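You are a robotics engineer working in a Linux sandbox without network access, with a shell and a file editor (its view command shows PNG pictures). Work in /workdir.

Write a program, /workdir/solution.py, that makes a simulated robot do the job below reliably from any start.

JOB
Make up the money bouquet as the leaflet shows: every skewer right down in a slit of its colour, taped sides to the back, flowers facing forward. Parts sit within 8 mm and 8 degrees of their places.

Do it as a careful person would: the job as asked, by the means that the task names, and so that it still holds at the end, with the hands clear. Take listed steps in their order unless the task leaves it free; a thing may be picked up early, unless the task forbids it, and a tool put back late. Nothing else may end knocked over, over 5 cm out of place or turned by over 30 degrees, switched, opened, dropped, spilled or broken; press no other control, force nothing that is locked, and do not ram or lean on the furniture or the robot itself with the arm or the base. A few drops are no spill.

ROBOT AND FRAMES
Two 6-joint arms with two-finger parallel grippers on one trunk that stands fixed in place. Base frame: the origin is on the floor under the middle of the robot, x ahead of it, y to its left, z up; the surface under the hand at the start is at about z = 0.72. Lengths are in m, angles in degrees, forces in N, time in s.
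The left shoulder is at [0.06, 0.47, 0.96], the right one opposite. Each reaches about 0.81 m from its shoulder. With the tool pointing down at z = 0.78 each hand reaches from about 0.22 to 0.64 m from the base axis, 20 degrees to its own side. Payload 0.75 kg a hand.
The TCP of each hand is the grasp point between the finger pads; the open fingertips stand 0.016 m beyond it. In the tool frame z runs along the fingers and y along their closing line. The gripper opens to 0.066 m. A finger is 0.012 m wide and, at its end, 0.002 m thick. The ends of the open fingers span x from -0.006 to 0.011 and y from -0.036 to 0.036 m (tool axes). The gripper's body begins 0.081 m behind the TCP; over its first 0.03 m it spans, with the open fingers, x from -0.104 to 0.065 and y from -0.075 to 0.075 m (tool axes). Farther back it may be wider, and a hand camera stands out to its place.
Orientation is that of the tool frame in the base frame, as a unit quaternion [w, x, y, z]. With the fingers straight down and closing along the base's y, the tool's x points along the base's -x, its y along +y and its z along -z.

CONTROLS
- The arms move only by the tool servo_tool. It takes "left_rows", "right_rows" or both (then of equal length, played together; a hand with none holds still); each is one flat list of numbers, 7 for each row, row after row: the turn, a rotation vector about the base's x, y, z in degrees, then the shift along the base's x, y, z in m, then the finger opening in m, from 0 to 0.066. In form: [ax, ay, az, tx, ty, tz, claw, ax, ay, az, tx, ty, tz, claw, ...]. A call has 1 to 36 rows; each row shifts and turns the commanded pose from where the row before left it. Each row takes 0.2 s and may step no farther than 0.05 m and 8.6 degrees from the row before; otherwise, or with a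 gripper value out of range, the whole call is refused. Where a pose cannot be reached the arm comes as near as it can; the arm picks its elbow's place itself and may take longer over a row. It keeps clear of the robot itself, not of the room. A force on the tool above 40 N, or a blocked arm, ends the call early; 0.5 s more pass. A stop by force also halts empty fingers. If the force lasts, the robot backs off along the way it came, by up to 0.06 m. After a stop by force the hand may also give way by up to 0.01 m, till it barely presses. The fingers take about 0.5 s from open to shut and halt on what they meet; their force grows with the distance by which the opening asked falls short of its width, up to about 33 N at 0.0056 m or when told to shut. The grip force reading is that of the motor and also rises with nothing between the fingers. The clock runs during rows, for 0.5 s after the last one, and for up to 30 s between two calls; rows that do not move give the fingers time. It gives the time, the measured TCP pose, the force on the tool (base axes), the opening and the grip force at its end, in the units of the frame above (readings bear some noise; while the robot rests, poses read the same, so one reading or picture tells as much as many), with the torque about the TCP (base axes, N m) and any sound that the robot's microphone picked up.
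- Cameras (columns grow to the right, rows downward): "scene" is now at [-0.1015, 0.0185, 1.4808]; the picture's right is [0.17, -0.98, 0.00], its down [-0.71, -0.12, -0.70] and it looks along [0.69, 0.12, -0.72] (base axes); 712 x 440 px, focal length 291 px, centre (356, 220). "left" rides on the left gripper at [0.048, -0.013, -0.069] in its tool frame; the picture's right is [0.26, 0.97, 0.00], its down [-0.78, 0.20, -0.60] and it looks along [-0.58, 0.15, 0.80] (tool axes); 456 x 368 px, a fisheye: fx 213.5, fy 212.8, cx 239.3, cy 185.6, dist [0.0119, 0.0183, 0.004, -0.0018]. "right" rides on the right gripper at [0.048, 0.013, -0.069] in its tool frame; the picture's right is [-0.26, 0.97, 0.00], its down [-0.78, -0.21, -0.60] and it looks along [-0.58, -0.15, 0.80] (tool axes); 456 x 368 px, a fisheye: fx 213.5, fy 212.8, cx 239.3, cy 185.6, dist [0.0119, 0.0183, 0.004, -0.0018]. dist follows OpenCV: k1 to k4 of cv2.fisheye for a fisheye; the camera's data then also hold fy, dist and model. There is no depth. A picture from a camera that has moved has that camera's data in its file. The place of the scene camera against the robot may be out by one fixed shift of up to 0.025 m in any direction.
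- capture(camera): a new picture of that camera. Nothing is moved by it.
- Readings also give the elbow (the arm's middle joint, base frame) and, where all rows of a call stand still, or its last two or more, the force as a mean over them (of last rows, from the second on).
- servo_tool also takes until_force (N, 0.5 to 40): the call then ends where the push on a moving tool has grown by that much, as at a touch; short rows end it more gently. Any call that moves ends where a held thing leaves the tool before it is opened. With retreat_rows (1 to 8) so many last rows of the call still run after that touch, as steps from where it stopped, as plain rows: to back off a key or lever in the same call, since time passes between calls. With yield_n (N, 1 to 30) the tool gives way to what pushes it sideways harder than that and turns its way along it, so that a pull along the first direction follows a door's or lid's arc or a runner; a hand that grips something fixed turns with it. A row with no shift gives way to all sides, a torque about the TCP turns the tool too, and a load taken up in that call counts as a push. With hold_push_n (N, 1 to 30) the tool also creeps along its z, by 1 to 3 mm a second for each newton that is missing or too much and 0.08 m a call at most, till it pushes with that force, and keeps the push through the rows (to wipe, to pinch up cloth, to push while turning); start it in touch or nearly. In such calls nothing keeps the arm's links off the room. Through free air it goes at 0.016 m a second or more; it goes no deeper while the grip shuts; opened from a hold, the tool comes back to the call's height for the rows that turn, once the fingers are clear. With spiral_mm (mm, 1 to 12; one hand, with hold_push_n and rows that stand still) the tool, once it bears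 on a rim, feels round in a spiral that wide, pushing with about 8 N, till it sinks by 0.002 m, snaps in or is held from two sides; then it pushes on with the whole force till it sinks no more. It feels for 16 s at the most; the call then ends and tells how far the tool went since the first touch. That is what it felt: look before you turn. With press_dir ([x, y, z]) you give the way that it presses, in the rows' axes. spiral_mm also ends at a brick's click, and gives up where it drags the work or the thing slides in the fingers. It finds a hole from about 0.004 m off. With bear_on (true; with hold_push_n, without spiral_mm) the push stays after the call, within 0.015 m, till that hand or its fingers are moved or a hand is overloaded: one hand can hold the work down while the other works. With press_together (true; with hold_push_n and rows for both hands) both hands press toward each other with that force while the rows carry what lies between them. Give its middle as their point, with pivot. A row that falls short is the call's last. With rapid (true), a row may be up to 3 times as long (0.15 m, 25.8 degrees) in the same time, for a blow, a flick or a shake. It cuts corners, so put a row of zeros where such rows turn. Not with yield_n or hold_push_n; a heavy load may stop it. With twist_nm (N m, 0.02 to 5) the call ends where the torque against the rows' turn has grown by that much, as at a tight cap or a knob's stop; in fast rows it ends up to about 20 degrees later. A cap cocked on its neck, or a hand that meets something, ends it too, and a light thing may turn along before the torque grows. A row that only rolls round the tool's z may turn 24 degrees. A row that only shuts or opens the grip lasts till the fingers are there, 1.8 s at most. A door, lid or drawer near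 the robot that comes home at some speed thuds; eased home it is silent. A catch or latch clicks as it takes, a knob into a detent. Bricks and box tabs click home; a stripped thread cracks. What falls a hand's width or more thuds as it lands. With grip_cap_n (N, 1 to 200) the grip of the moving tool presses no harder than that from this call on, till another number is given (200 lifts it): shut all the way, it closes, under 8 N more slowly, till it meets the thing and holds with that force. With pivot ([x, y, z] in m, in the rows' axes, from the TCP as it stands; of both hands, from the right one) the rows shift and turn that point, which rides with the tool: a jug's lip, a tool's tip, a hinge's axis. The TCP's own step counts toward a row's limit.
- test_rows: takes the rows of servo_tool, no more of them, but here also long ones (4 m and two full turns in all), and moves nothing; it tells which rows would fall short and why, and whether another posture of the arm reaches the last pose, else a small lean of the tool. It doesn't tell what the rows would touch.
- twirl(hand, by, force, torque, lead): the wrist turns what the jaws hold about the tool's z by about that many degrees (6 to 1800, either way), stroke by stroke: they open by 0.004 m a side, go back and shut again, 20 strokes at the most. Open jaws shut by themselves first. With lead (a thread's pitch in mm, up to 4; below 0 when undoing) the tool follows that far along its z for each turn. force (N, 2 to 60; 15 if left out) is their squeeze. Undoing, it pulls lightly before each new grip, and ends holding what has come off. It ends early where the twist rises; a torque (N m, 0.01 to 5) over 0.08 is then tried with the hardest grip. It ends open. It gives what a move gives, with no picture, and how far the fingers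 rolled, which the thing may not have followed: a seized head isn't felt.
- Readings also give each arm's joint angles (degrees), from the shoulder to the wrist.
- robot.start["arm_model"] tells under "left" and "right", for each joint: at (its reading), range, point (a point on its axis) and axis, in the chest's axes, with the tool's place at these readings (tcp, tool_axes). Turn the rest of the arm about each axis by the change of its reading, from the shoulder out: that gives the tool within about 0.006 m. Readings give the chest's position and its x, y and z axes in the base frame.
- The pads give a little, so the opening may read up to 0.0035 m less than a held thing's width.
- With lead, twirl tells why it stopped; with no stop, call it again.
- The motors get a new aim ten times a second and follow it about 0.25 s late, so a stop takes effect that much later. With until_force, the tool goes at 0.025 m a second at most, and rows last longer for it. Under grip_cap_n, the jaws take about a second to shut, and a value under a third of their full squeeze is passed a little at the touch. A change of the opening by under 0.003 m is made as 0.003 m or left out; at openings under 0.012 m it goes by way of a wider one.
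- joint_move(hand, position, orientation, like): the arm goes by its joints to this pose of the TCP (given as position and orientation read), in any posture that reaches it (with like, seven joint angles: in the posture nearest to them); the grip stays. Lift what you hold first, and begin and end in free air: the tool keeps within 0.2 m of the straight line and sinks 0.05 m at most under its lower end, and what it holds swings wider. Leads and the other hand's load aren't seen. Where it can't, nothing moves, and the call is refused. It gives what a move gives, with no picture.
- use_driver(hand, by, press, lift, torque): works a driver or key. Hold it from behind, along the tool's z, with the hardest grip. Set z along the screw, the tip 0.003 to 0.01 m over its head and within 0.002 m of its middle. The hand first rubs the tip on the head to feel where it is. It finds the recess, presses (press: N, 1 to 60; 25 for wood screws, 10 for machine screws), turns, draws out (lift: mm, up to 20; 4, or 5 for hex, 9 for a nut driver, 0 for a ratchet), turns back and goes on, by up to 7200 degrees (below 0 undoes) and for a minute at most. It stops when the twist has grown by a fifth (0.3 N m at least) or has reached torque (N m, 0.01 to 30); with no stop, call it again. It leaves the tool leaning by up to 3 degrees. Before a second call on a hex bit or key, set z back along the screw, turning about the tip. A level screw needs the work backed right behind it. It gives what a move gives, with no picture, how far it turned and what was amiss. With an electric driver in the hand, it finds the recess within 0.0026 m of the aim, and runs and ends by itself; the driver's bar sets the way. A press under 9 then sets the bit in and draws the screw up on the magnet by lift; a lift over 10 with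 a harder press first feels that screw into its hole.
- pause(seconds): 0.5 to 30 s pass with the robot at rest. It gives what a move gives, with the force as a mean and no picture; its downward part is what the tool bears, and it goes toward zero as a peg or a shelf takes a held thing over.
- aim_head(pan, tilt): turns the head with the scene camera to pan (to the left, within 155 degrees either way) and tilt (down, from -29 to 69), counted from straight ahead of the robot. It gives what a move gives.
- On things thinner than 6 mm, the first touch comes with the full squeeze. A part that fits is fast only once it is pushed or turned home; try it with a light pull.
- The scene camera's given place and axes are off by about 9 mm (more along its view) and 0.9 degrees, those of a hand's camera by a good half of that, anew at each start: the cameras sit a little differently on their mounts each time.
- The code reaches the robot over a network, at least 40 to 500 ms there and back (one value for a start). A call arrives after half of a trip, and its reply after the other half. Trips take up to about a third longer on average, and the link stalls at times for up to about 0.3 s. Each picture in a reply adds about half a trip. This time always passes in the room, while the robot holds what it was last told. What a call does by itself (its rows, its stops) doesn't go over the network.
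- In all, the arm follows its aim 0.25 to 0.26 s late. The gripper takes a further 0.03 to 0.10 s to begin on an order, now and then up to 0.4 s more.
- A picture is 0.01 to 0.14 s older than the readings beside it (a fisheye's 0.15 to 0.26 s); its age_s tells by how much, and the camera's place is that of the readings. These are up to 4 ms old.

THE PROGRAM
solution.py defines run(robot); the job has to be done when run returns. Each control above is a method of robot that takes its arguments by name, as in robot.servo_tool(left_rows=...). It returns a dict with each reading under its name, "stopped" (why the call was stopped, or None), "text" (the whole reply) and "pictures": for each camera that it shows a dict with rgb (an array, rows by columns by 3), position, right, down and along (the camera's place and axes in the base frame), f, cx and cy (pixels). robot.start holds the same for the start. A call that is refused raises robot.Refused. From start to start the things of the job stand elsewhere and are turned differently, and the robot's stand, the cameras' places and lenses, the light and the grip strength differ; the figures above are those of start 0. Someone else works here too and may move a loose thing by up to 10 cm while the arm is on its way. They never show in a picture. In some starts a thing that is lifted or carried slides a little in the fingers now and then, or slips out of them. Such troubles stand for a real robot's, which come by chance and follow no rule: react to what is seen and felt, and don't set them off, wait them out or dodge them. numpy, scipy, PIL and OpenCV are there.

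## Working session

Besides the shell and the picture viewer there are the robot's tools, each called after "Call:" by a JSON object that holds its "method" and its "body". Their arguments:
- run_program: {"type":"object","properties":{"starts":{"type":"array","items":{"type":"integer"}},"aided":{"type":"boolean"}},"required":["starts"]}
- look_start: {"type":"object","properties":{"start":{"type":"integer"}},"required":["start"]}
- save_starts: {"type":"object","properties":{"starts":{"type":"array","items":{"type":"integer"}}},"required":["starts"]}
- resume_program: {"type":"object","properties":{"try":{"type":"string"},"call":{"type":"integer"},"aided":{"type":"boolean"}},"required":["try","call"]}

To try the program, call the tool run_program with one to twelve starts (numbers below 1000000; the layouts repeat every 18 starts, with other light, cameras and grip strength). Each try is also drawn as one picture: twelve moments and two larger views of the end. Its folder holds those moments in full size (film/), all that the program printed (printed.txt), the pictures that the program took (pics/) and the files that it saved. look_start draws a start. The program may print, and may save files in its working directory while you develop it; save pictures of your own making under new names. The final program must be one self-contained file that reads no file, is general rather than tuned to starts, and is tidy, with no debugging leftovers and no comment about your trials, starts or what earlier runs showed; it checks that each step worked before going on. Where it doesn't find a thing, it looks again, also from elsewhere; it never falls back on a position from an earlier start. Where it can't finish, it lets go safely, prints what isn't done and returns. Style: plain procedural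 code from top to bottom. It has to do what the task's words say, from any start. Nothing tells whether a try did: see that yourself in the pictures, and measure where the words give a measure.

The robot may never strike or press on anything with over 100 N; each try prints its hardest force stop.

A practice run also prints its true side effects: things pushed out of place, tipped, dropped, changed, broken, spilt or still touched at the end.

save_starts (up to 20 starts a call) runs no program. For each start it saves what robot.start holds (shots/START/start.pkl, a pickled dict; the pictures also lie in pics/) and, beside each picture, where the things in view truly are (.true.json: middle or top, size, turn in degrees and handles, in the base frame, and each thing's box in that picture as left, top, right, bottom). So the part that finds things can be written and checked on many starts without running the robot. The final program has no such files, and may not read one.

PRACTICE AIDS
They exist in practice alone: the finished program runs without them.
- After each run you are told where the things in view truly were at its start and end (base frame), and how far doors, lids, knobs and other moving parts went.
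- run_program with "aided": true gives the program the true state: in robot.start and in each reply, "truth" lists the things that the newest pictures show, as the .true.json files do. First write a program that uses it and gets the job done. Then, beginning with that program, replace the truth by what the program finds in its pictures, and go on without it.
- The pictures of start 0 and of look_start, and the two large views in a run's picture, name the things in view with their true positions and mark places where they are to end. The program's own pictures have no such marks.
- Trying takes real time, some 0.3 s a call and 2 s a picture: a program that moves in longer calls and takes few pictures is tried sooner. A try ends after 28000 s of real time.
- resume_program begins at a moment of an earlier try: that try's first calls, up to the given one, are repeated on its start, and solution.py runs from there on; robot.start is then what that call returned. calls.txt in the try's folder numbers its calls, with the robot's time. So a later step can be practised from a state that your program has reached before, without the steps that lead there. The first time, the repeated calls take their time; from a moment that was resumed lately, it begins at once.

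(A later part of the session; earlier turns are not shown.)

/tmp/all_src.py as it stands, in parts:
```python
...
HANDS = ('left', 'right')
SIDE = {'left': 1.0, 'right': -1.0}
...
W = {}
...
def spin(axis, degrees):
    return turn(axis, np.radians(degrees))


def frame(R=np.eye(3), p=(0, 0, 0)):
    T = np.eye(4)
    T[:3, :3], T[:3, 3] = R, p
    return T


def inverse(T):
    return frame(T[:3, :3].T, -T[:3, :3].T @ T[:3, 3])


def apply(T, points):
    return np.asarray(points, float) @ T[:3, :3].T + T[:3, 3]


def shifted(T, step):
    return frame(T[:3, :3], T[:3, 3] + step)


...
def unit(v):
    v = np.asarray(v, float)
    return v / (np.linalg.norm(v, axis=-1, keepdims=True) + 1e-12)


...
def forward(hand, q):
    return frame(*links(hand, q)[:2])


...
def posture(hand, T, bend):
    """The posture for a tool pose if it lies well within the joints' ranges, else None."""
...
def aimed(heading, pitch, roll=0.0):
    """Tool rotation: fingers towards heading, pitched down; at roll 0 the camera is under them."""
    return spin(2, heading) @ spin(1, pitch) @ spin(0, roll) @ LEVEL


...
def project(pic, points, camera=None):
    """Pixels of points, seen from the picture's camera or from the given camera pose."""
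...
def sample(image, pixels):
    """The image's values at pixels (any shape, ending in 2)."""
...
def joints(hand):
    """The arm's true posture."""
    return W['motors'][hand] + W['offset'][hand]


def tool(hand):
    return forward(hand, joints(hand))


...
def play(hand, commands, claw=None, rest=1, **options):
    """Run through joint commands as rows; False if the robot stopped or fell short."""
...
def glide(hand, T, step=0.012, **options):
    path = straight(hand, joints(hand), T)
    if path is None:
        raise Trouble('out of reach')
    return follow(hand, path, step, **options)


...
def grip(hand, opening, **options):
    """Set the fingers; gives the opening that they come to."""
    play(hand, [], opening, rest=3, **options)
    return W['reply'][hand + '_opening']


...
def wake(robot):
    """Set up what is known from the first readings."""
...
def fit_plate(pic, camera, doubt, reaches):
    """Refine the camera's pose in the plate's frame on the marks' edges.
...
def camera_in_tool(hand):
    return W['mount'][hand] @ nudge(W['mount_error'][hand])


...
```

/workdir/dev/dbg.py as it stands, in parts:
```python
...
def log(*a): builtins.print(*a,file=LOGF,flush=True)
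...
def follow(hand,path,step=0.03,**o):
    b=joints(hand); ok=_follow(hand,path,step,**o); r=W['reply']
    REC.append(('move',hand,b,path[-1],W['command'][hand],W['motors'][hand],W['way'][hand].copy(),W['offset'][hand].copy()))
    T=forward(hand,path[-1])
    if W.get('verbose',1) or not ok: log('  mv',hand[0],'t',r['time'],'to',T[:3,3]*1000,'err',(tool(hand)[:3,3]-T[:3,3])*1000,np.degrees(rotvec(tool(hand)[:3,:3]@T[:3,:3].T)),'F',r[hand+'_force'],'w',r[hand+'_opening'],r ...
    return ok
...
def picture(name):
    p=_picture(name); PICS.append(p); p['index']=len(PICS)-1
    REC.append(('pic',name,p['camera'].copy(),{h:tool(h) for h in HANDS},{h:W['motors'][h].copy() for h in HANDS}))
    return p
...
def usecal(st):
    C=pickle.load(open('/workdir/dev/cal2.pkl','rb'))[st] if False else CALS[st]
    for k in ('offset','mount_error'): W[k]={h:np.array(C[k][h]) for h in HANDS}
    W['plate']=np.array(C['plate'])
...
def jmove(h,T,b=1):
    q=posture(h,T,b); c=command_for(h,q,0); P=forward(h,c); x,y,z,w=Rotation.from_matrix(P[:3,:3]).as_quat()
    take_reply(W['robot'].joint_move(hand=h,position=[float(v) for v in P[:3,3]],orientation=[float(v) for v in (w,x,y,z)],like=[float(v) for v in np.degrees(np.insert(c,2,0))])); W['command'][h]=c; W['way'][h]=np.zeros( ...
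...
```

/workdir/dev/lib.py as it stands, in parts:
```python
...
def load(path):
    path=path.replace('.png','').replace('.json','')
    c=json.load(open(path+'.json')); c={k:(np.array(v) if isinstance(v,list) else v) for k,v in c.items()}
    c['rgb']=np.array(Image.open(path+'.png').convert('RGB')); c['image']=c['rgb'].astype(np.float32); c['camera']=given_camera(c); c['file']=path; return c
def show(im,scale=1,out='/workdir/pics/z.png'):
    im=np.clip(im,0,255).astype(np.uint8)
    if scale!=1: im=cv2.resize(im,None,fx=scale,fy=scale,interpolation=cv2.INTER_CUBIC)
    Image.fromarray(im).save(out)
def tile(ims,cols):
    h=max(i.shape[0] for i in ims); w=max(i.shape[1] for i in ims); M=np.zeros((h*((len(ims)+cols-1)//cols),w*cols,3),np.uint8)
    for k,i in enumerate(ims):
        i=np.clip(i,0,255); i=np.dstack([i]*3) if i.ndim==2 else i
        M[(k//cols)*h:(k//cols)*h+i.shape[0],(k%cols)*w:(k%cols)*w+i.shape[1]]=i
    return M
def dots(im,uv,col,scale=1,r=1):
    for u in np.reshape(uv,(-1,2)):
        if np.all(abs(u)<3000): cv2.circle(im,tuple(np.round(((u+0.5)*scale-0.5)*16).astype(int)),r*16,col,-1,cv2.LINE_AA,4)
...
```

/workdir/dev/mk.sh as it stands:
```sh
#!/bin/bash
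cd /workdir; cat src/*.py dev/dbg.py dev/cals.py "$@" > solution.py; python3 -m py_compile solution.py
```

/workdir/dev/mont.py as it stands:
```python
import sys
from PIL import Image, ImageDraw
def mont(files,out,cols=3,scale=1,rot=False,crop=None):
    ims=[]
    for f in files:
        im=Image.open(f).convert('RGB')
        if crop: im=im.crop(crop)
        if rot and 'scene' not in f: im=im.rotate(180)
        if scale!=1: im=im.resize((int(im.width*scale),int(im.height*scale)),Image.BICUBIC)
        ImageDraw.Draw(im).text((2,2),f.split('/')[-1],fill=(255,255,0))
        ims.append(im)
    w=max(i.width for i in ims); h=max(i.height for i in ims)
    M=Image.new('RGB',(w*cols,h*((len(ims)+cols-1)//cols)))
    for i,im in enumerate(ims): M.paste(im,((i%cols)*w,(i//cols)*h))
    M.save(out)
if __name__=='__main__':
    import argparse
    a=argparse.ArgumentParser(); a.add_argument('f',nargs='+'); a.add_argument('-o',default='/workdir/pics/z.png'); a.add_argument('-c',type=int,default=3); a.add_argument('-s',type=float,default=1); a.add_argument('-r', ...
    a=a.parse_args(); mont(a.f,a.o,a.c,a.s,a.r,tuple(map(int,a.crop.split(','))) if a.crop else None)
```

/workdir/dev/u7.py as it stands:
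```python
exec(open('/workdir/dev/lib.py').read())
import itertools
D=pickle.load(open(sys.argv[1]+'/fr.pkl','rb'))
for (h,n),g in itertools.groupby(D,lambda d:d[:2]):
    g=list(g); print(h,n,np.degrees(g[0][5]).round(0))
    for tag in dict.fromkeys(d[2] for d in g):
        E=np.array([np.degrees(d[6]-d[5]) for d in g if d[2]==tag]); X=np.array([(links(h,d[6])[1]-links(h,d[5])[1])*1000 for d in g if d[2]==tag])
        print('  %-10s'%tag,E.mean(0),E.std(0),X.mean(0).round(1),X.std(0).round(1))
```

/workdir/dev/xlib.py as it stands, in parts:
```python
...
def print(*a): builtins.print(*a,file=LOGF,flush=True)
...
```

```bash
cd /workdir; R=$(ls -d runs/* | tail -1); cat $R/log.txt; python3 dev/u7.py $R
```

```text
left 0 [  59.   31.   52.  125.  -66. -111.]
  ilc 1.0 1  [ 0.02  2.5  -0.71  0.7  -0.56 -0.37] [0.11 0.17 0.38 0.13 0.15 0.26] [  2.3  -5.5 -23.9] [1.  0.5 1.1]
  ilc 1.0 4  [ 0.29  2.32 -0.08  0.59 -0.52  0.07] [0.09 0.08 0.19 0.05 0.19 0.13] [ -0.2  -6.5 -26. ] [0.7 0.4 0.6]
  ilc 0.4 1  [ 0.26  2.49 -0.19  0.55 -0.37  0.21] [0.06 0.21 0.32 0.13 0.2  0.25] [  0.4  -7.2 -26.7] [0.2 0.6 0.8]
  ilc 0.4 3  [ 0.34  2.26  0.12  0.52 -0.51  0.1 ] [0.04 0.24 0.43 0.29 0.25 0.2 ] [ -0.7  -6.4 -26.4] [0.3 0.4 0.9]
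  ilc 2.0 4  [ 0.21  2.18  0.04  0.66 -0.43 -0.03] [0.06 0.06 0.17 0.06 0.07 0.13] [  0.1  -5.9 -25.4] [0.5 0.2 0.9]
  up         [0.01 0.37 1.23 0.19 0.37 0.43] [0.09 0.34 0.72 0.12 0.27 0.33] [  0.3  -2.1 -12. ] [1.1 0.5 1.1]
  down 2     [ 0.09  2.06  0.36  0.5  -0.2   0.  ] [0.01 0.11 0.22 0.05 0.04 0.12] [  0.9  -4.6 -25.6] [0.2 0.6 0.5]
  step       [ 0.01  2.13  0.16  0.62 -0.16 -0.2 ] [0.1  0.13 0.3  0.07 0.14 0.16] [  1.3  -4.3 -25.3] [1.  0.4 1.3]
  down 8     [-0.06  2.21  0.11  0.56 -0.17 -0.16] [0.08 0.09 0.04 0.   0.06 0.08] [  2.3  -4.2 -25.7] [0.8 0.4 1.1]
  dither 1.0 [-0.22  1.6   0.22  0.36 -0.01 -0.12] [0.15 0.22 0.76 0.24 0.27 0.51] [  3.1  -1.8 -19.3] [1.3 1.  4.6]
  dither 1.5 [-0.15  1.14  0.85  0.27  0.19  0.09] [0.08 0.31 0.68 0.09 0.22 0.29] [  1.9  -1.4 -18.3] [1.  0.6 1.2]
left 1 [ 58. -22. 123. 119. -56. -96.]
  ilc 1.0 1  [-0.31  0.3   0.93  0.05  0.35 -0.05] [0.1  0.24 0.38 0.18 0.24 0.09] [ 0.1  2.  -8.1] [0.5 1.3 0.7]
  ilc 1.0 4  [-0.51  0.23  0.93  0.08  0.44 -0.22] [0.17 0.11 0.05 0.19 0.2  0.07] [ 0.6  2.9 -7.7] [0.8 0.3 0.6]
  ilc 0.4 1  [-0.42  0.22  1.06  0.04  0.53  0.05] [0.12 0.12 0.13 0.1  0.12 0.2 ] [ 0.2  2.4 -8.3] [0.6 0.4 0.4]
  ilc 0.4 3  [-0.5   0.18  1.11  0.15  0.52  0.09] [0.1  0.17 0.11 0.22 0.12 0.23] [ 0.2  3.1 -8.7] [0.4 0.8 0.3]
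  ilc 2.0 4  [-0.53  0.15  1.07  0.09  0.58  0.04] [0.13 0.16 0.12 0.12 0.15 0.19] [ 0.5  3.  -8.1] [0.4 0.6 0.2]
  up         [-0.57  0.87  0.82  0.64  0.61 -0.32] [0.28 0.19 0.26 0.18 0.31 0.24] [  1.9  -0.4 -11.8] [1.  1.1 0.7]
  down 2     [-0.57  0.07  0.14  0.85  0.25 -0.52] [0.09 0.18 0.15 0.05 0.12 0.17] [ 0.7  2.  -3.3] [0.3 1.1 0.4]
  step       [-0.32  0.25  0.01  0.79  0.08 -0.33] [0.23 0.13 0.13 0.14 0.24 0.23] [ 0.3  0.8 -3.4] [0.6 0.9 0.6]
  down 8     [-0.13  0.21  0.04  0.69 -0.11 -0.22] [0.12 0.09 0.16 0.14 0.12 0.25] [-0.3  0.5 -3.2] [0.1 0.5 0.8]
  dither 1.0 [ 0.2   0.79  0.26  0.23 -0.12  0.28] [0.16 0.1  0.17 0.15 0.1  0.29] [-0.4 -1.8 -6.9] [0.5 1.1 0.6]
  dither 1.5 [ 0.39  0.75  0.29  0.28 -0.26  0.37] [0.15 0.15 0.08 0.21 0.15 0.37] [-1.2 -2.1 -7. ] [0.7 0.7 0.6]
right 0 [  59.   31.   53.  125.  -66. -111.]
  ilc 1.0 1  [ 0.04  2.73 -0.85  0.81 -0.73 -0.29] [0.07 0.33 0.7  0.16 0.23 0.31] [  2.3   5.9 -25.8] [0.6 1.1 1. ]
  ilc 1.0 4  [ 0.21  2.27 -0.    0.63 -0.4  -0.02] [0.02 0.34 0.53 0.13 0.29 0.34] [  0.3   6.  -25.9] [0.5 0.5 1. ]
  ilc 0.4 1  [ 0.19  1.97  0.35  0.46 -0.32  0.09] [0.05 0.22 0.32 0.19 0.15 0.27] [  0.1   5.  -24.5] [0.9 0.6 1.1]
  ilc 0.4 3  [ 0.16  2.15  0.2   0.5  -0.43  0.13] [0.06 0.21 0.38 0.26 0.18 0.24] [  0.6   5.  -25.7] [0.4 0.6 0.7]
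  ilc 2.0 4  [ 0.12  2.41 -0.12  0.56 -0.46 -0.07] [0.05 0.23 0.54 0.21 0.24 0.2 ] [  1.3   5.6 -26.4] [0.2 0.7 1. ]
  up         [0.01 0.27 1.13 0.18 0.21 0.16] [0.03 0.36 0.81 0.1  0.32 0.37] [  0.    1.4 -10.5] [0.4 0.7 1.1]
  down 2     [ 0.07  2.02  0.5   0.57 -0.11 -0.16] [0.02 0.13 0.31 0.08 0.17 0.16] [  0.8   4.5 -26.2] [0.2 0.2 0.4]
  step       [-0.    2.1   0.16  0.62 -0.08 -0.33] [0.07 0.12 0.31 0.07 0.15 0.16] [  1.4   4.4 -24.9] [0.7 0.6 1.2]
  down 8     [-0.04  2.18  0.29  0.63 -0.02 -0.33] [0.07 0.08 0.17 0.04 0.18 0.05] [  1.9   4.7 -26.5] [0.6 0.3 0.6]
  dither 1.0 [-0.13  1.62  0.19  0.41 -0.06 -0.1 ] [0.07 0.26 0.17 0.15 0.11 0.26] [  2.3   2.5 -19.4] [0.2 1.1 2.2]
  dither 1.5 [-0.12  0.95  1.12  0.18  0.31  0.3 ] [0.06 0.25 0.47 0.14 0.23 0.32] [  1.3   1.  -17.7] [0.5 0.6 4.3]
right 1 [ 58. -22. 123. 119. -56. -96.]
  ilc 1.0 1  [-0.29 -0.12  1.22  0.14  0.4  -0.31] [0.1  0.2  0.23 0.1  0.2  0.17] [-1.1 -3.3 -7.8] [0.6 0.6 0.7]
  ilc 1.0 4  [-0.36 -0.02  1.32 -0.23  0.47  0.1 ] [0.08 0.13 0.08 0.17 0.11 0.21] [-0.3 -3.5 -8.1] [0.4 0.2 0.4]
  ilc 0.4 1  [-0.47  0.05  1.39 -0.19  0.6   0.2 ] [0.19 0.16 0.19 0.09 0.21 0.17] [-0.  -3.7 -9. ] [0.6 0.8 0.4]
  ilc 0.4 3  [-0.48  0.16  1.09  0.01  0.42 -0.14] [0.07 0.13 0.13 0.1  0.07 0.14] [ 0.3 -3.3 -8.1] [0.4 0.5 0.2]
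  ilc 2.0 4  [-0.61  0.17  1.04  0.14  0.71 -0.38] [0.26 0.13 0.22 0.24 0.26 0.4 ] [ 0.7 -2.9 -8.2] [0.8 0.6 0.8]
  up         [-0.27  0.69  1.2   0.32  0.56  0.17] [0.32 0.07 0.16 0.08 0.34 0.16] [  0.5   0.4 -12.6] [1.1 0.7 0.7]
  down 2     [-0.08 -0.04  0.36  0.63  0.08 -0.12] [0.22 0.05 0.24 0.12 0.22 0.12] [-1.2 -0.9 -3.7] [0.7 0.9 1. ]
  step       [-0.16  0.07  0.3   0.55  0.21 -0.16] [0.14 0.11 0.11 0.07 0.18 0.16] [-0.6 -0.6 -3.7] [0.6 0.6 0.5]
  down 8     [-0.1   0.06  0.29  0.58  0.18 -0.12] [0.04 0.09 0.06 0.08 0.09 0.12] [-0.8 -0.3 -3.7] [0.4 0.3 0.5]
  dither 1.0 [ 0.59  0.64  0.64  0.1  -0.49  0.54] [0.28 0.08 0.05 0.09 0.19 0.07] [-2.4  1.3 -8.4] [0.9 0.9 0.3]
  dither 1.5 [ 0.33  0.54  0.62  0.09 -0.22  0.49] [0.11 0.13 0.13 0.07 0.12 0.17] [-1.6  0.6 -7.6] [0.4 0.6 1.2]
```

```bash
cd /workdir; ls runs/005_start0/pics/*.png | tr '\n' ' '; python3 dev/mont.py -r -c 3 -s 1.3 $(ls runs/005_start0/pics/*t.png | grep -v /000_ | head -6)
```

```text
runs/005_start0/pics/000_left.png runs/005_start0/pics/000_right.png runs/005_start0/pics/000_scene.png runs/005_start0/pics/088_left.png runs/005_start0/pics/089_right.png runs/005_start0/pics/090_left.png runs/005_start0/pics/092_right.png runs/005_start0/pics/094_left.png runs/005_start0/pics/095_scene.png runs/005_start0/pics/097_left.png runs/005_start0/pics/098_scene.png runs/005_start0/pics/100_scene.png runs/005_start0/pics/102_right.png runs/005_start0/pics/104_right.png runs/005_start0/pics/107_right.png runs/005_start0/pics/109_right.png runs/005_start0/pics/110_left.png runs/005_start0/pics/112_left.png runs/005_start0/pics/115_left.png runs/005_start0/pics/117_left.png 
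```

View /workdir/pics/z.png

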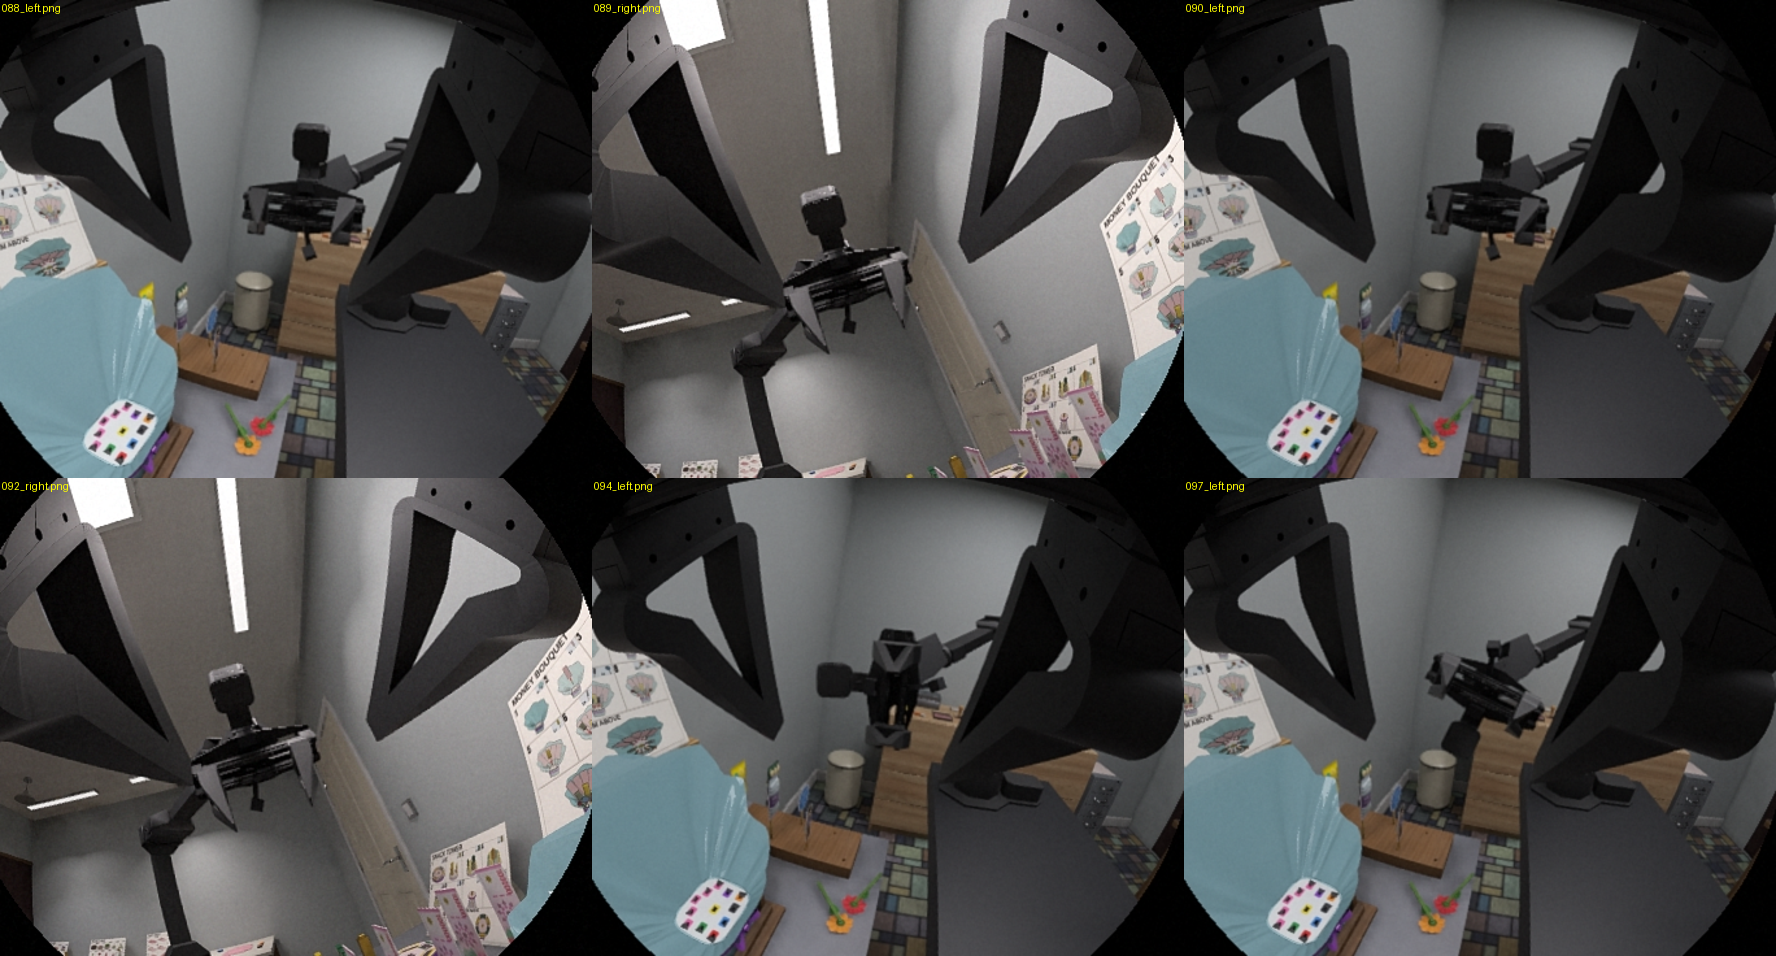

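```bash
cd /workdir; cat >> dev/dbg.py <<'E'
def lookq(h,eye,target,bends=(1,-1),rolls=range(-180,180,15),near=None):
    d=unit(np.subtract(target,eye)); hd,pt=np.degrees(np.arctan2(d[1],d[0])),-np.degrees(np.arcsin(d[2])); best=None
    for roll in rolls:
        R=aimed(hd,pt,roll)@spin(1,10); T=frame(R,eye-R@W['mount'][h][:3,3])
        for b in bends:
            q=posture(h,T,b)
            if q is None: continue
            c=abs(roll)/90+(0 if near is None else abs(q-near).sum()*0.3)
            if best is None or c<best[0]: best=c,q
    return None if best is None else best[1]
def jq(h,q):
    if np.sign(q[4])==np.sign(joints(h)[4]): follow(h,[q])
    else: jmove(h,forward(h,q),np.sign(q[4]))
def look(h,eye,target,**k):
    q=lookq(h,np.array(eye,float),target,near=joints(h),**k)
    if q is None: log('no look',h,eye); return
    jq(h,q); play(h,[],rest=1); return picture(h)
def parks():
    for h in HANDS:
        glide(h,shifted(tool(h),[-0.03,0.03*SIDE[h],0.02])); jmove(h,frame(aimed(-30*SIDE[h],60),[0.25,0.5*SIDE[h],1.15]))
E
cat > dev/x3.py <<'E'
def experiment(robot):
    wake(robot); usecal(0); W['verbose']=0; parks()
    c=np.array([0.42,0.12,1.25])
    look('right',c+[-0.08,-0.25,0],c+[-0.08,0,0])
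    grip('left',0.01)
    for roll in (0,90):
        for b in (-1,1):
            q=posture('left',frame(aimed(0,0,-roll),c),b)
            if q is not None: jq('left',q); break
        play('left',[],rest=1); picture('right')
        if roll: grip('left',0.066); picture('right')
    look('right',c+[-0.05,-0.17,0],c+[-0.05,0,0]); grip('left',0.01); picture('right')
    jq('left',posture('left',frame(aimed(0,0,0),c),-1)); play('left',[],rest=1); picture('right')
    grip('left',0.066)
    jmove('left',frame(aimed(-30,60),[0.25,0.5,1.15]))
    look('right',c+[-0.1,-0.3,0],c+[-0.1,0,0]); 
    F=np.array([0.535,0.02,0.85])
    for e in ([0.25,-0.3,1.15],[0.2,-0.1,1.05],[0.2,0.0,0.96],[0.35,-0.05,1.2],[0.5,-0.15,1.25],[0.52,-0.42,1.1],[0.5,-0.5,0.95],[0.35,-0.5,1.0]): look('right',e,F)
    look('right',[0.3,-0.45,0.97],[0.5,-0.24,0.8]); look('right',[0.25,-0.25,0.97],[0.5,-0.24,0.8])
    for e in ([0.27,-0.2,0.93],[0.30,-0.13,0.87],[0.31,-0.1,0.86]): look('right',e,[0.31,-0.13,0.72])
    look('right',[0.3,-0.13,1.0],[0.31,-0.13,0.72])
    jmove('right',frame(aimed(30,60),[0.25,-0.5,1.15]))
    for e in ([0.25,0.3,1.2],[0.2,0.1,1.1],[0.35,0.05,1.2],[0.5,0.15,1.25],[0.52,0.42,1.2]): look('left',e,F)
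    for e in ([0.45,0.55,1.1],[0.3,0.55,1.0],[0.22,0.4,1.0]): look('left',e,[0.46,0.28,0.8])
E
dev/mk.sh dev/x3.py
```

```text
(no output)
```

Call:
{"method": "run_program", "body": {"starts": [0], "aided": true}}

```text
start 0: the program ran to its end; ended at 178 s after 98 calls; force stops 0; side effects: none; picture: runs/010_start0/film.png
truly, at the start (base frame, m): banknote on a skewer middle [0.342, 0.255, 0.849], turned -90.0 degrees; banknote on a skewer middle [0.402, 0.3, 0.849], turned -90.0 degrees; banknote on a skewer middle [0.462, 0.255, 0.849], turned -90.0 degrees; banknote on a skewer middle [0.522, 0.3, 0.849], turned -90.0 degrees; banknote on a skewer middle [0.582, 0.255, 0.849], turned -90.0 degrees; yellow wafers on a skewer middle [0.577, -0.205, 0.82], turned -90.0 degrees; green crackers on a skewer middle [0.538, -0.28, 0.809], turned -90.0 degrees; purple sweet on a skewer middle [0.497, -0.205, 0.818], turned -90.0 degrees; blue greeting on a skewer middle [0.464, -0.28, 0.792], turned -90.0 degrees; black owl on a skewer middle [0.424, -0.205, 0.798], turned -90.0 degrees; red silk daisy middle [0.286, -0.156, 0.728], turned 157.0 degrees; orange silk daisy middle [0.34, -0.103, 0.728], turned -139.0 degrees; wrapped foot with marked slits middle [0.535, 0.02, 0.868], turned -90.0 degrees; pink thank-you topper middle [0.426, 0.456, 0.78], turned -90.0 degrees; purple sweet carton middle [0.32, 0.46, 0.755], turned -90.0 degrees; purple sweet carton middle [0.32, 0.53, 0.755], turned -90.0 degrees
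truly, at the end (base frame, m): banknote on a skewer middle [0.342, 0.255, 0.849], turned -90.0 degrees; banknote on a skewer middle [0.402, 0.3, 0.849], turned -90.0 degrees; banknote on a skewer middle [0.462, 0.255, 0.849], turned -90.0 degrees; banknote on a skewer middle [0.522, 0.3, 0.849], turned -90.0 degrees; banknote on a skewer middle [0.582, 0.255, 0.849], turned -90.0 degrees; yellow wafers on a skewer middle [0.577, -0.205, 0.82], turned -90.0 degrees; green crackers on a skewer middle [0.538, -0.28, 0.809], turned -90.0 degrees; purple sweet on a skewer middle [0.497, -0.205, 0.818], turned -90.0 degrees; blue greeting on a skewer middle [0.464, -0.28, 0.792], turned -90.0 degrees; black owl on a skewer middle [0.424, -0.205, 0.798], turned -90.0 degrees; red silk daisy middle [0.286, -0.156, 0.728], turned 157.0 degrees; orange silk daisy middle [0.34, -0.103, 0.728], turned -139.0 degrees; pink thank-you topper middle [0.426, 0.456, 0.78], turned -90.0 degrees; purple sweet carton middle [0.32, 0.46, 0.755], turned -90.0 degrees; purple sweet carton middle [0.32, 0.53, 0.755], turned -90.0 degrees; purple sweet carton middle [0.32, 0.6, 0.755], turned -90.0 degrees
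```

```bash
cd /workdir; R=$(ls -d runs/* | tail -1); cat $R/log.txt; cat >> dev/lib.py <<'E'
def recpics(run):
    """pictures of a dbg run, with calibrated cameras and both tool poses"""
    run=glob.glob(f'/workdir/runs/{run}*')[0]; REC,w=pickle.load(open(run+'/rec.pkl','rb')); W.update(w)
    files=[f for f in sorted(glob.glob(run+'/pics/*.png'),key=lambda f:int(f.split('/')[-1].split('_')[0])) if '/000_' not in f]; out=[]
    for f,r in zip(files,[r for r in REC if r[0]=='pic']):
        p=load(f); p['name']=r[1]; p['tools']=r[3]; p['extra']=r[4]
        if r[2] is not None: p['camera']=r[2]
        elif r[1] in HANDS: p['camera']=r[3][r[1]]@camera_in_tool(r[1])
        out.append(p)
    return out
def rectify(p,T,xr,yr,cell,tick=0.02):
    """plane z=0 of frame T; columns x, rows -y"""
    X,Y=np.meshgrid(np.arange(*xr,cell),np.arange(yr[1],yr[0],-cell)); im=sample(p['image'],project(p,apply(T,np.dstack([X,Y,0*X])))); im=np.ascontiguousarray((255*(np.clip(im,0,255)/255)**0.6).astype(np.uint8)); ov=im.copy()
    for x in np.arange(np.ceil(xr[0]/tick)*tick,xr[1],tick): u=int(round((x-xr[0])/cell)); cv2.line(ov,(u,0),(u,9999),(255,255,0) if abs(x)<1e-6 else (0,255,255),1); cv2.putText(im,'%d'%round(x*1000),(u+1,10),0,0.35,(255,0,0)); cv2.putText(ov,'%d'%round(x*1000),(u+1,10),0,0.35,(255,0,0))
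    for y in np.arange(np.ceil(yr[0]/tick)*tick,yr[1],tick): v=int(round((yr[1]-y)/cell)); cv2.line(ov,(0,v),(9999,v),(255,255,0) if abs(y)<1e-6 else (0,255,255),1); cv2.putText(im,'%d'%round(y*1000),(1,v-1),0,0.35,(255,0,0)); cv2.putText(ov,'%d'%round(y*1000),(1,v-1),0,0.35,(255,0,0))
    return cv2.addWeighted(im,0.7,ov,0.3,0)
E
cat > dev/u8.py <<'E'
exec(open('/workdir/dev/lib.py').read())
P=recpics('010'); print(len(P))
XZ=frame(np.array([[0,1,0],[0,0,1],[1,0,0.]])); YZ=frame(np.array([[0,0,-1],[0,1,0],[1,0,0.]]))
ims=[rectify(P[i],P[i]['tools']['left']@F,(-0.3,0.04),(-0.12,0.12),0.0006) for i,F in ((1,XZ),(2,YZ),(3,YZ))]
ims+=[rectify(P[i],P[i]['tools']['left']@F,(-0.13,0.04),(-0.06,0.06),0.0003,0.01) for i,F in ((6,XZ),(5,YZ),(4,YZ))]
show(tile(ims,3))
E
python3 dev/u8.py
```

```text
30
```

View /workdir/pics/z.png

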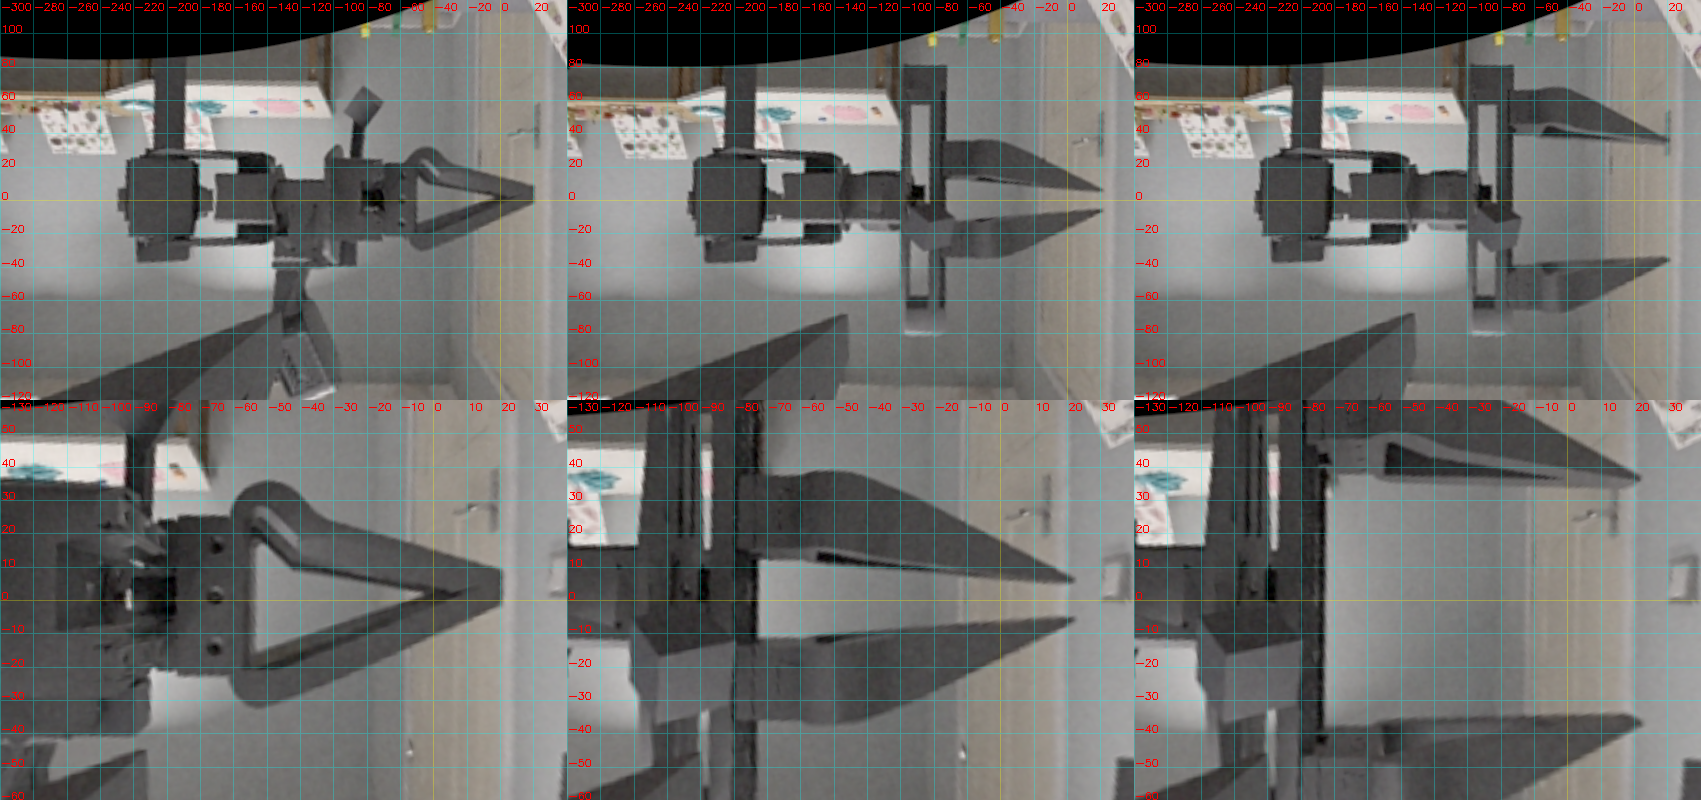

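```bash
cd /workdir; python3 dev/mont.py -r -c 4 $(ls runs/010_start0/pics/*t.png | grep -v /000_ | tail -22 | head -16)
```

```text
(no output)
```

View /workdir/pics/z.png

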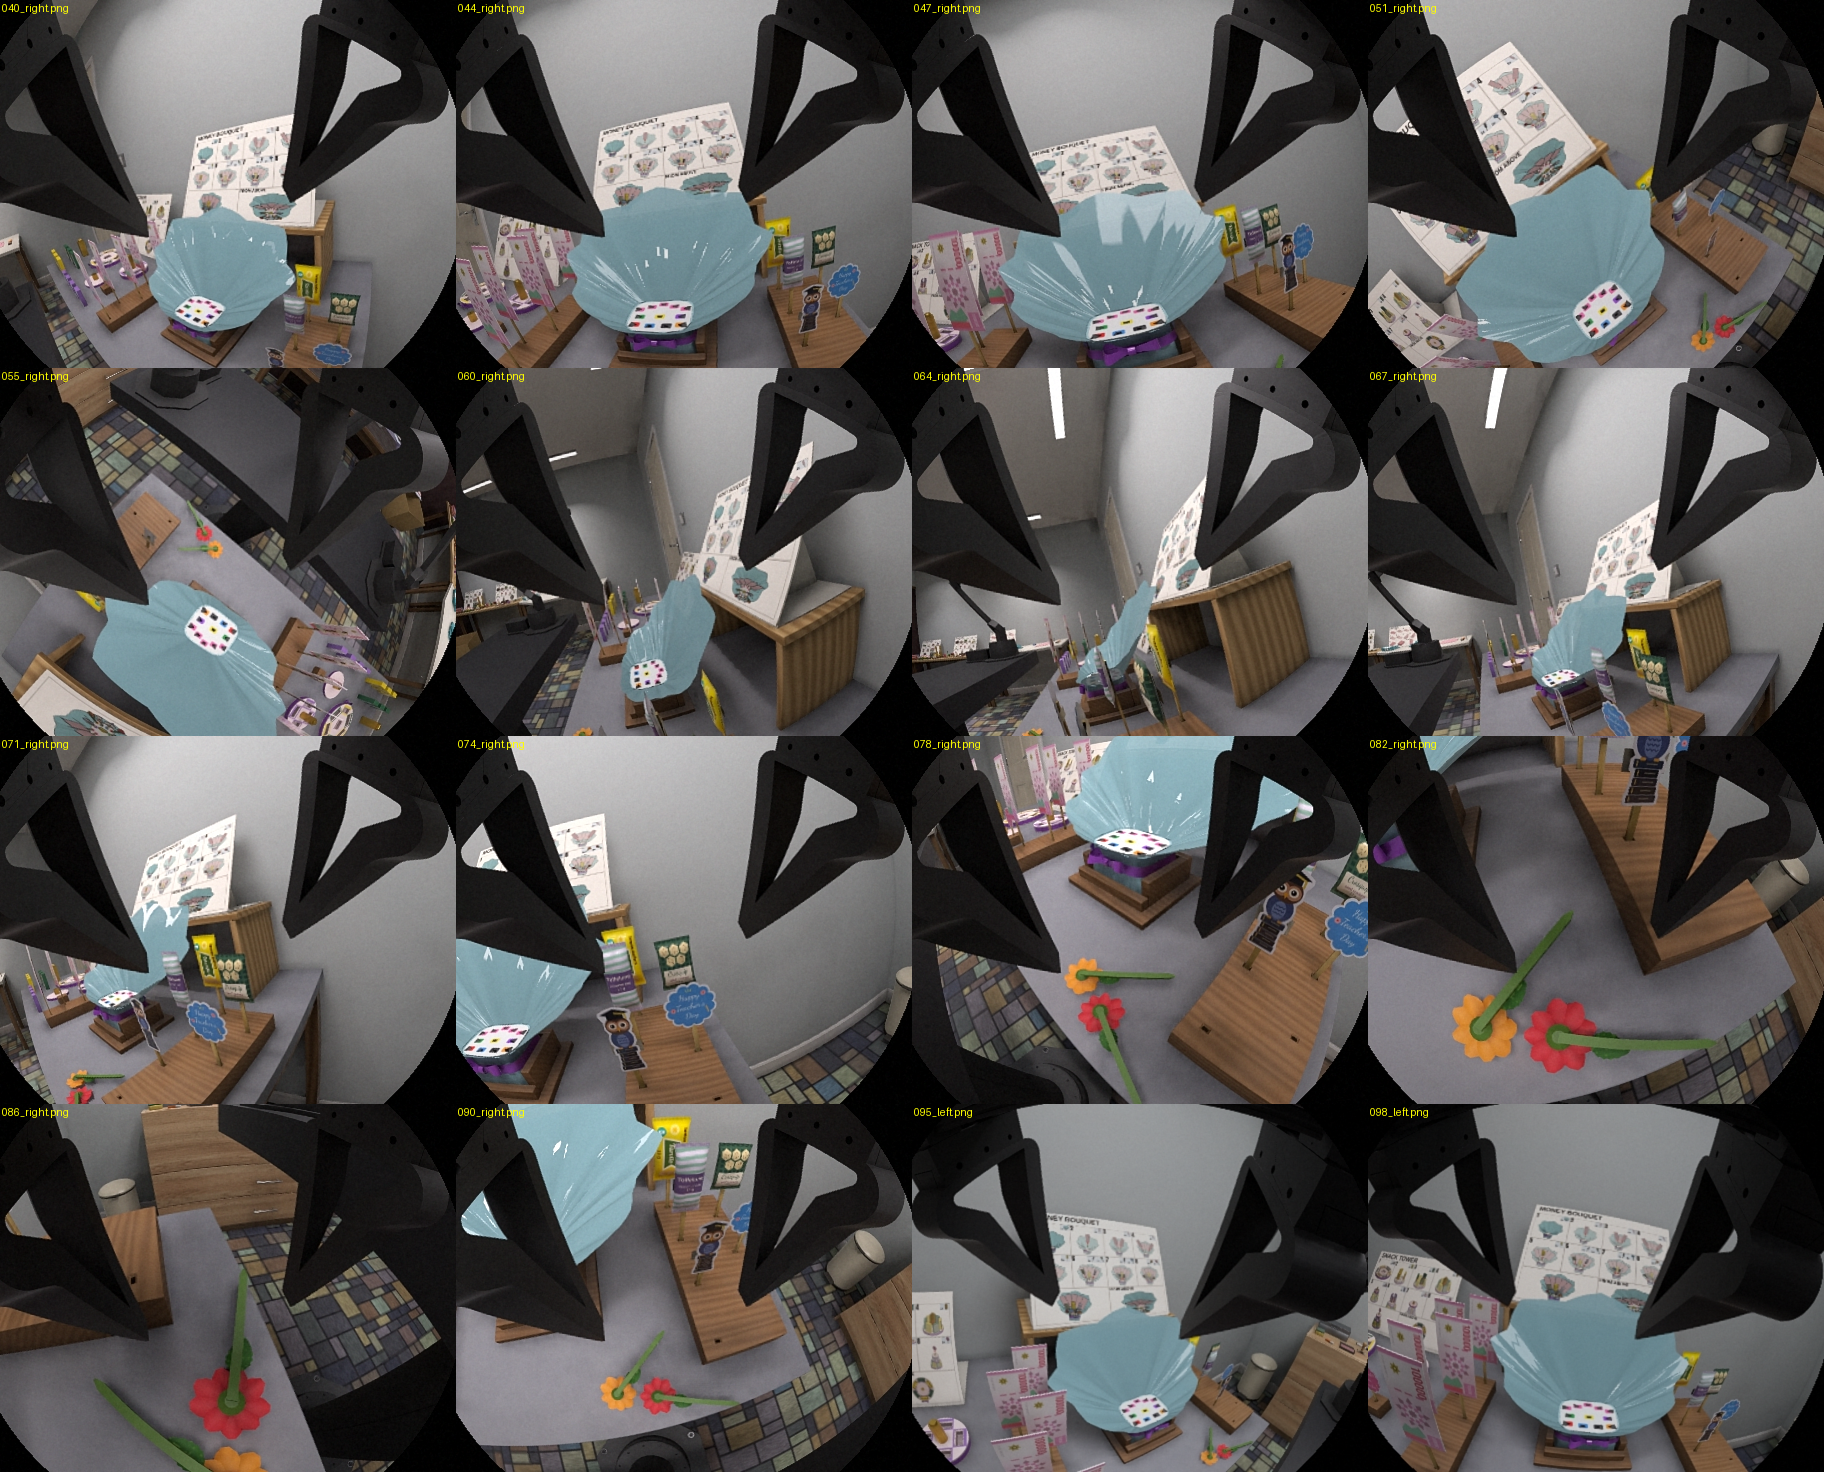

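```bash
cd /workdir; cat > dev/u9.py <<'E'
exec(open('/workdir/dev/lib.py').read())
P=recpics('010'); P=[P[i] for i in (8,9,10,11,12,13,14,15,16,17,21,22,23,24,25,26,27,28)]
PL=W['plate']; print(PL[:3,3])
for p in P:
    q=inverse(PL)@p['camera']; T,I,n=fit_plate(p,q,(0.01,0.002),(3,2,1.5)); p['n']=n; p['T']=T if n>40 else q
    im=p['image']; m=((im[...,2]-im[...,0])>0.12*im[...,2])&(im[...,1]>im[...,0]*1.1)&(im[...,2]>70)&(im[...,2]<1.2*im[...,1])
    lab,k=ndimage.label(m); m=lab==np.argmax(np.bincount(lab.ravel())[1:])+1; m=ndimage.binary_fill_holes(m)
    p['dt']=(ndimage.distance_transform_edt(m)-ndimage.distance_transform_edt(~m)).astype(np.float32)
print([p['n'] for p in P])
N=48; ph=np.arange(N)*2*np.pi/N
def rim(x): return np.c_[x[:N]*np.cos(ph),x[:N]*np.sin(ph),x[N:]]
r0=np.interp(abs((np.degrees(ph)+180)%360-180),[0,30,60,90,135,180],[0.15,0.17,0.21,0.16,0.08,0.06]); z0=0.075+0.85*r0*np.cos(ph); z0=np.maximum(z0,0.02)
def res(x,fs):
    R=rim(x); out=[]
    for p in P:
        uv=project(p,R,p['T']); d=ndimage.map_coordinates(p['dt'],uv.T[::-1],order=1,mode='nearest'); out.append(d/np.sqrt(1+(d/fs)**2)**0.8)
    out.append((np.roll(R,1,0)+np.roll(R,-1,0)-2*R).ravel()*120); return np.concatenate(out)
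x=np.r_[r0,z0]
for fs in (10,4,2): x=least_squares(res,x,args=(fs,),x_scale=0.01,max_nfev=25).x
R=rim(x); print((R*1000).round(0).T); print(R.min(0),R.max(0)); np.save('dev/rim.npy',R)
ims=[]
for p in P[:9]+P[12:15]:
    im=p['rgb'].copy(); dots(im,project(p,R,p['T']),(255,0,0)); ims.append(im[::-1,::-1])
show(tile(ims,4))
E
python3 dev/u9.py
```

```text
[0.49 0.02 0.8 ]
[90, 93, 97, 113, 100, 77, 7, 28, 24, 80, 0, 79, 100, 110, 89, 71, 40, 8]
[[ 159.  155.  152.  147.  143.  141.  137.  129.  105.   81.   52.   22.    0.  -19.  -33.  -41.  -47.  -53.  -56.  -57.  -58.  -57.  -56.  -56.  -56.  -56.  -58.  -58.  -58.  -57.  -56.  -53.
   -47.  -42.  -34.  -19.   -0.   22.   50.   81.  104.  128.  139.  142.  142.  146.  154.  157.]
 [   0.   20.   41.   61.   83.  109.  137.  168.  181.  195.  193.  166.  161.  147.  123.   99.   82.   69.   56.   44.   33.   24.   15.    7.    0.   -7.  -15.  -24.  -33.  -44.  -56.  -69.
   -82. -102. -126. -147. -159. -165. -188. -195. -180. -166. -139. -109.  -82.  -61.  -41.  -21.]
 [ 204.  201.  194.  185.  178.  177.  174.  166.  135.  108.   82.   55.   49.   46.   34.   24.   19.   17.   16.   16.   14.   12.   13.   11.   11.   11.   12.   12.   12.   14.   16.   18.
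    21.   28.   39.   46.   51.   57.   76.  106.  139.  169.  173.  175.  179.  188.  194.  200.]]
[-0.06 -0.19  0.01] [0.16 0.19 0.2 ]
```

View /workdir/pics/z.png

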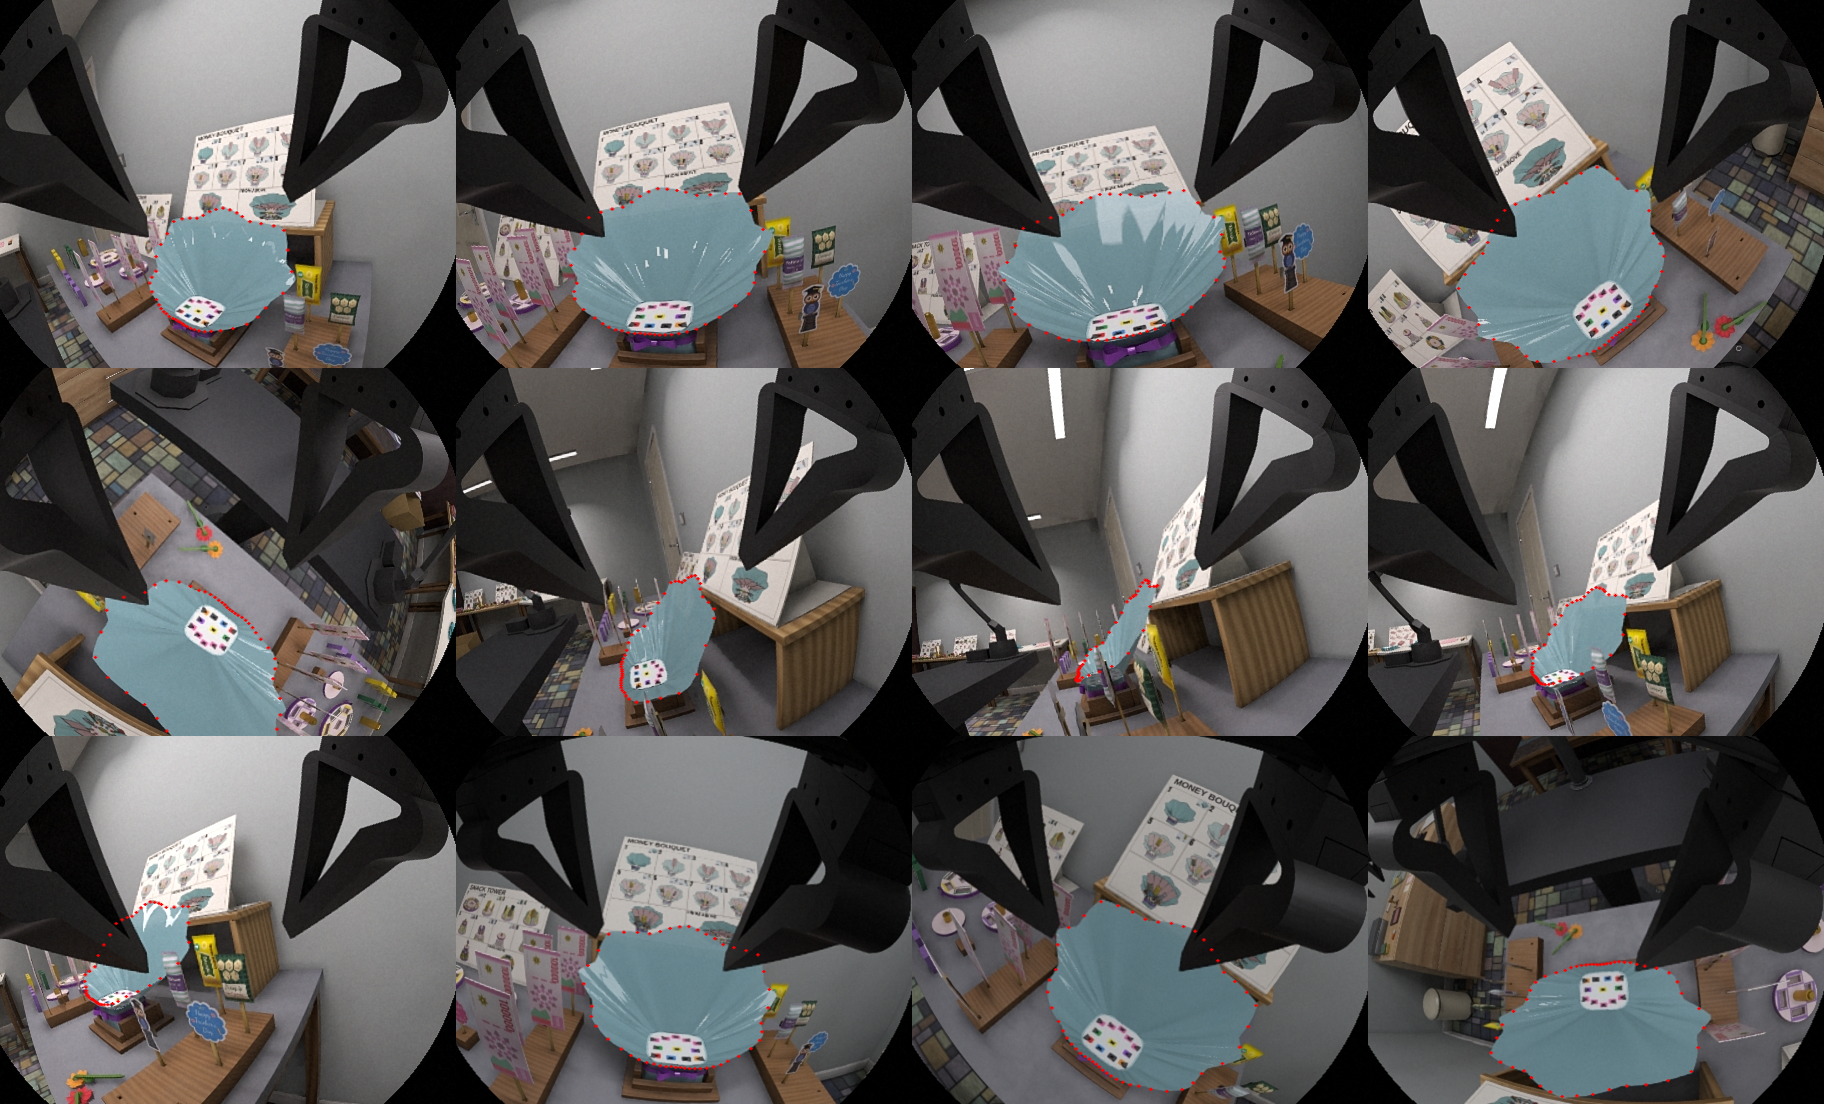

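```bash
cd /workdir; cat > dev/u10.py <<'E'
exec(open('/workdir/dev/lib.py').read())
P=recpics('010'); PL=W['plate']
for p in P[8:]:
    q=inverse(PL)@p['camera']; T,I,n=fit_plate(p,q,(0.01,0.002),(3,2,1.5))
    if n>40: p['camera']=PL@T
def top(z): return frame(np.array([[0,1,0],[-1,0,0],[0,0,1.]]),[0.486,0.02,z])
ims=[rectify(P[i],top(z),xr,yr,0.0008) for i,z,xr,yr in ((21,0.754,(0.05,0.45),(-0.25,0.15)),(21,0.72,(0.05,0.45),(-0.25,0.15)),(9,0.754,(-0.4,0),(-0.25,0.15)),(9,0.72,(-0.2,0.2),(-0.25,0.15)),(12,0.754,(-0.4,0),(-0.25,0.15)),(12,0.83,(-0.2,0.2),(-0.55,-0.15)))]
show(tile(ims,3))
E
python3 dev/u10.py
```

```text
(no output)
```

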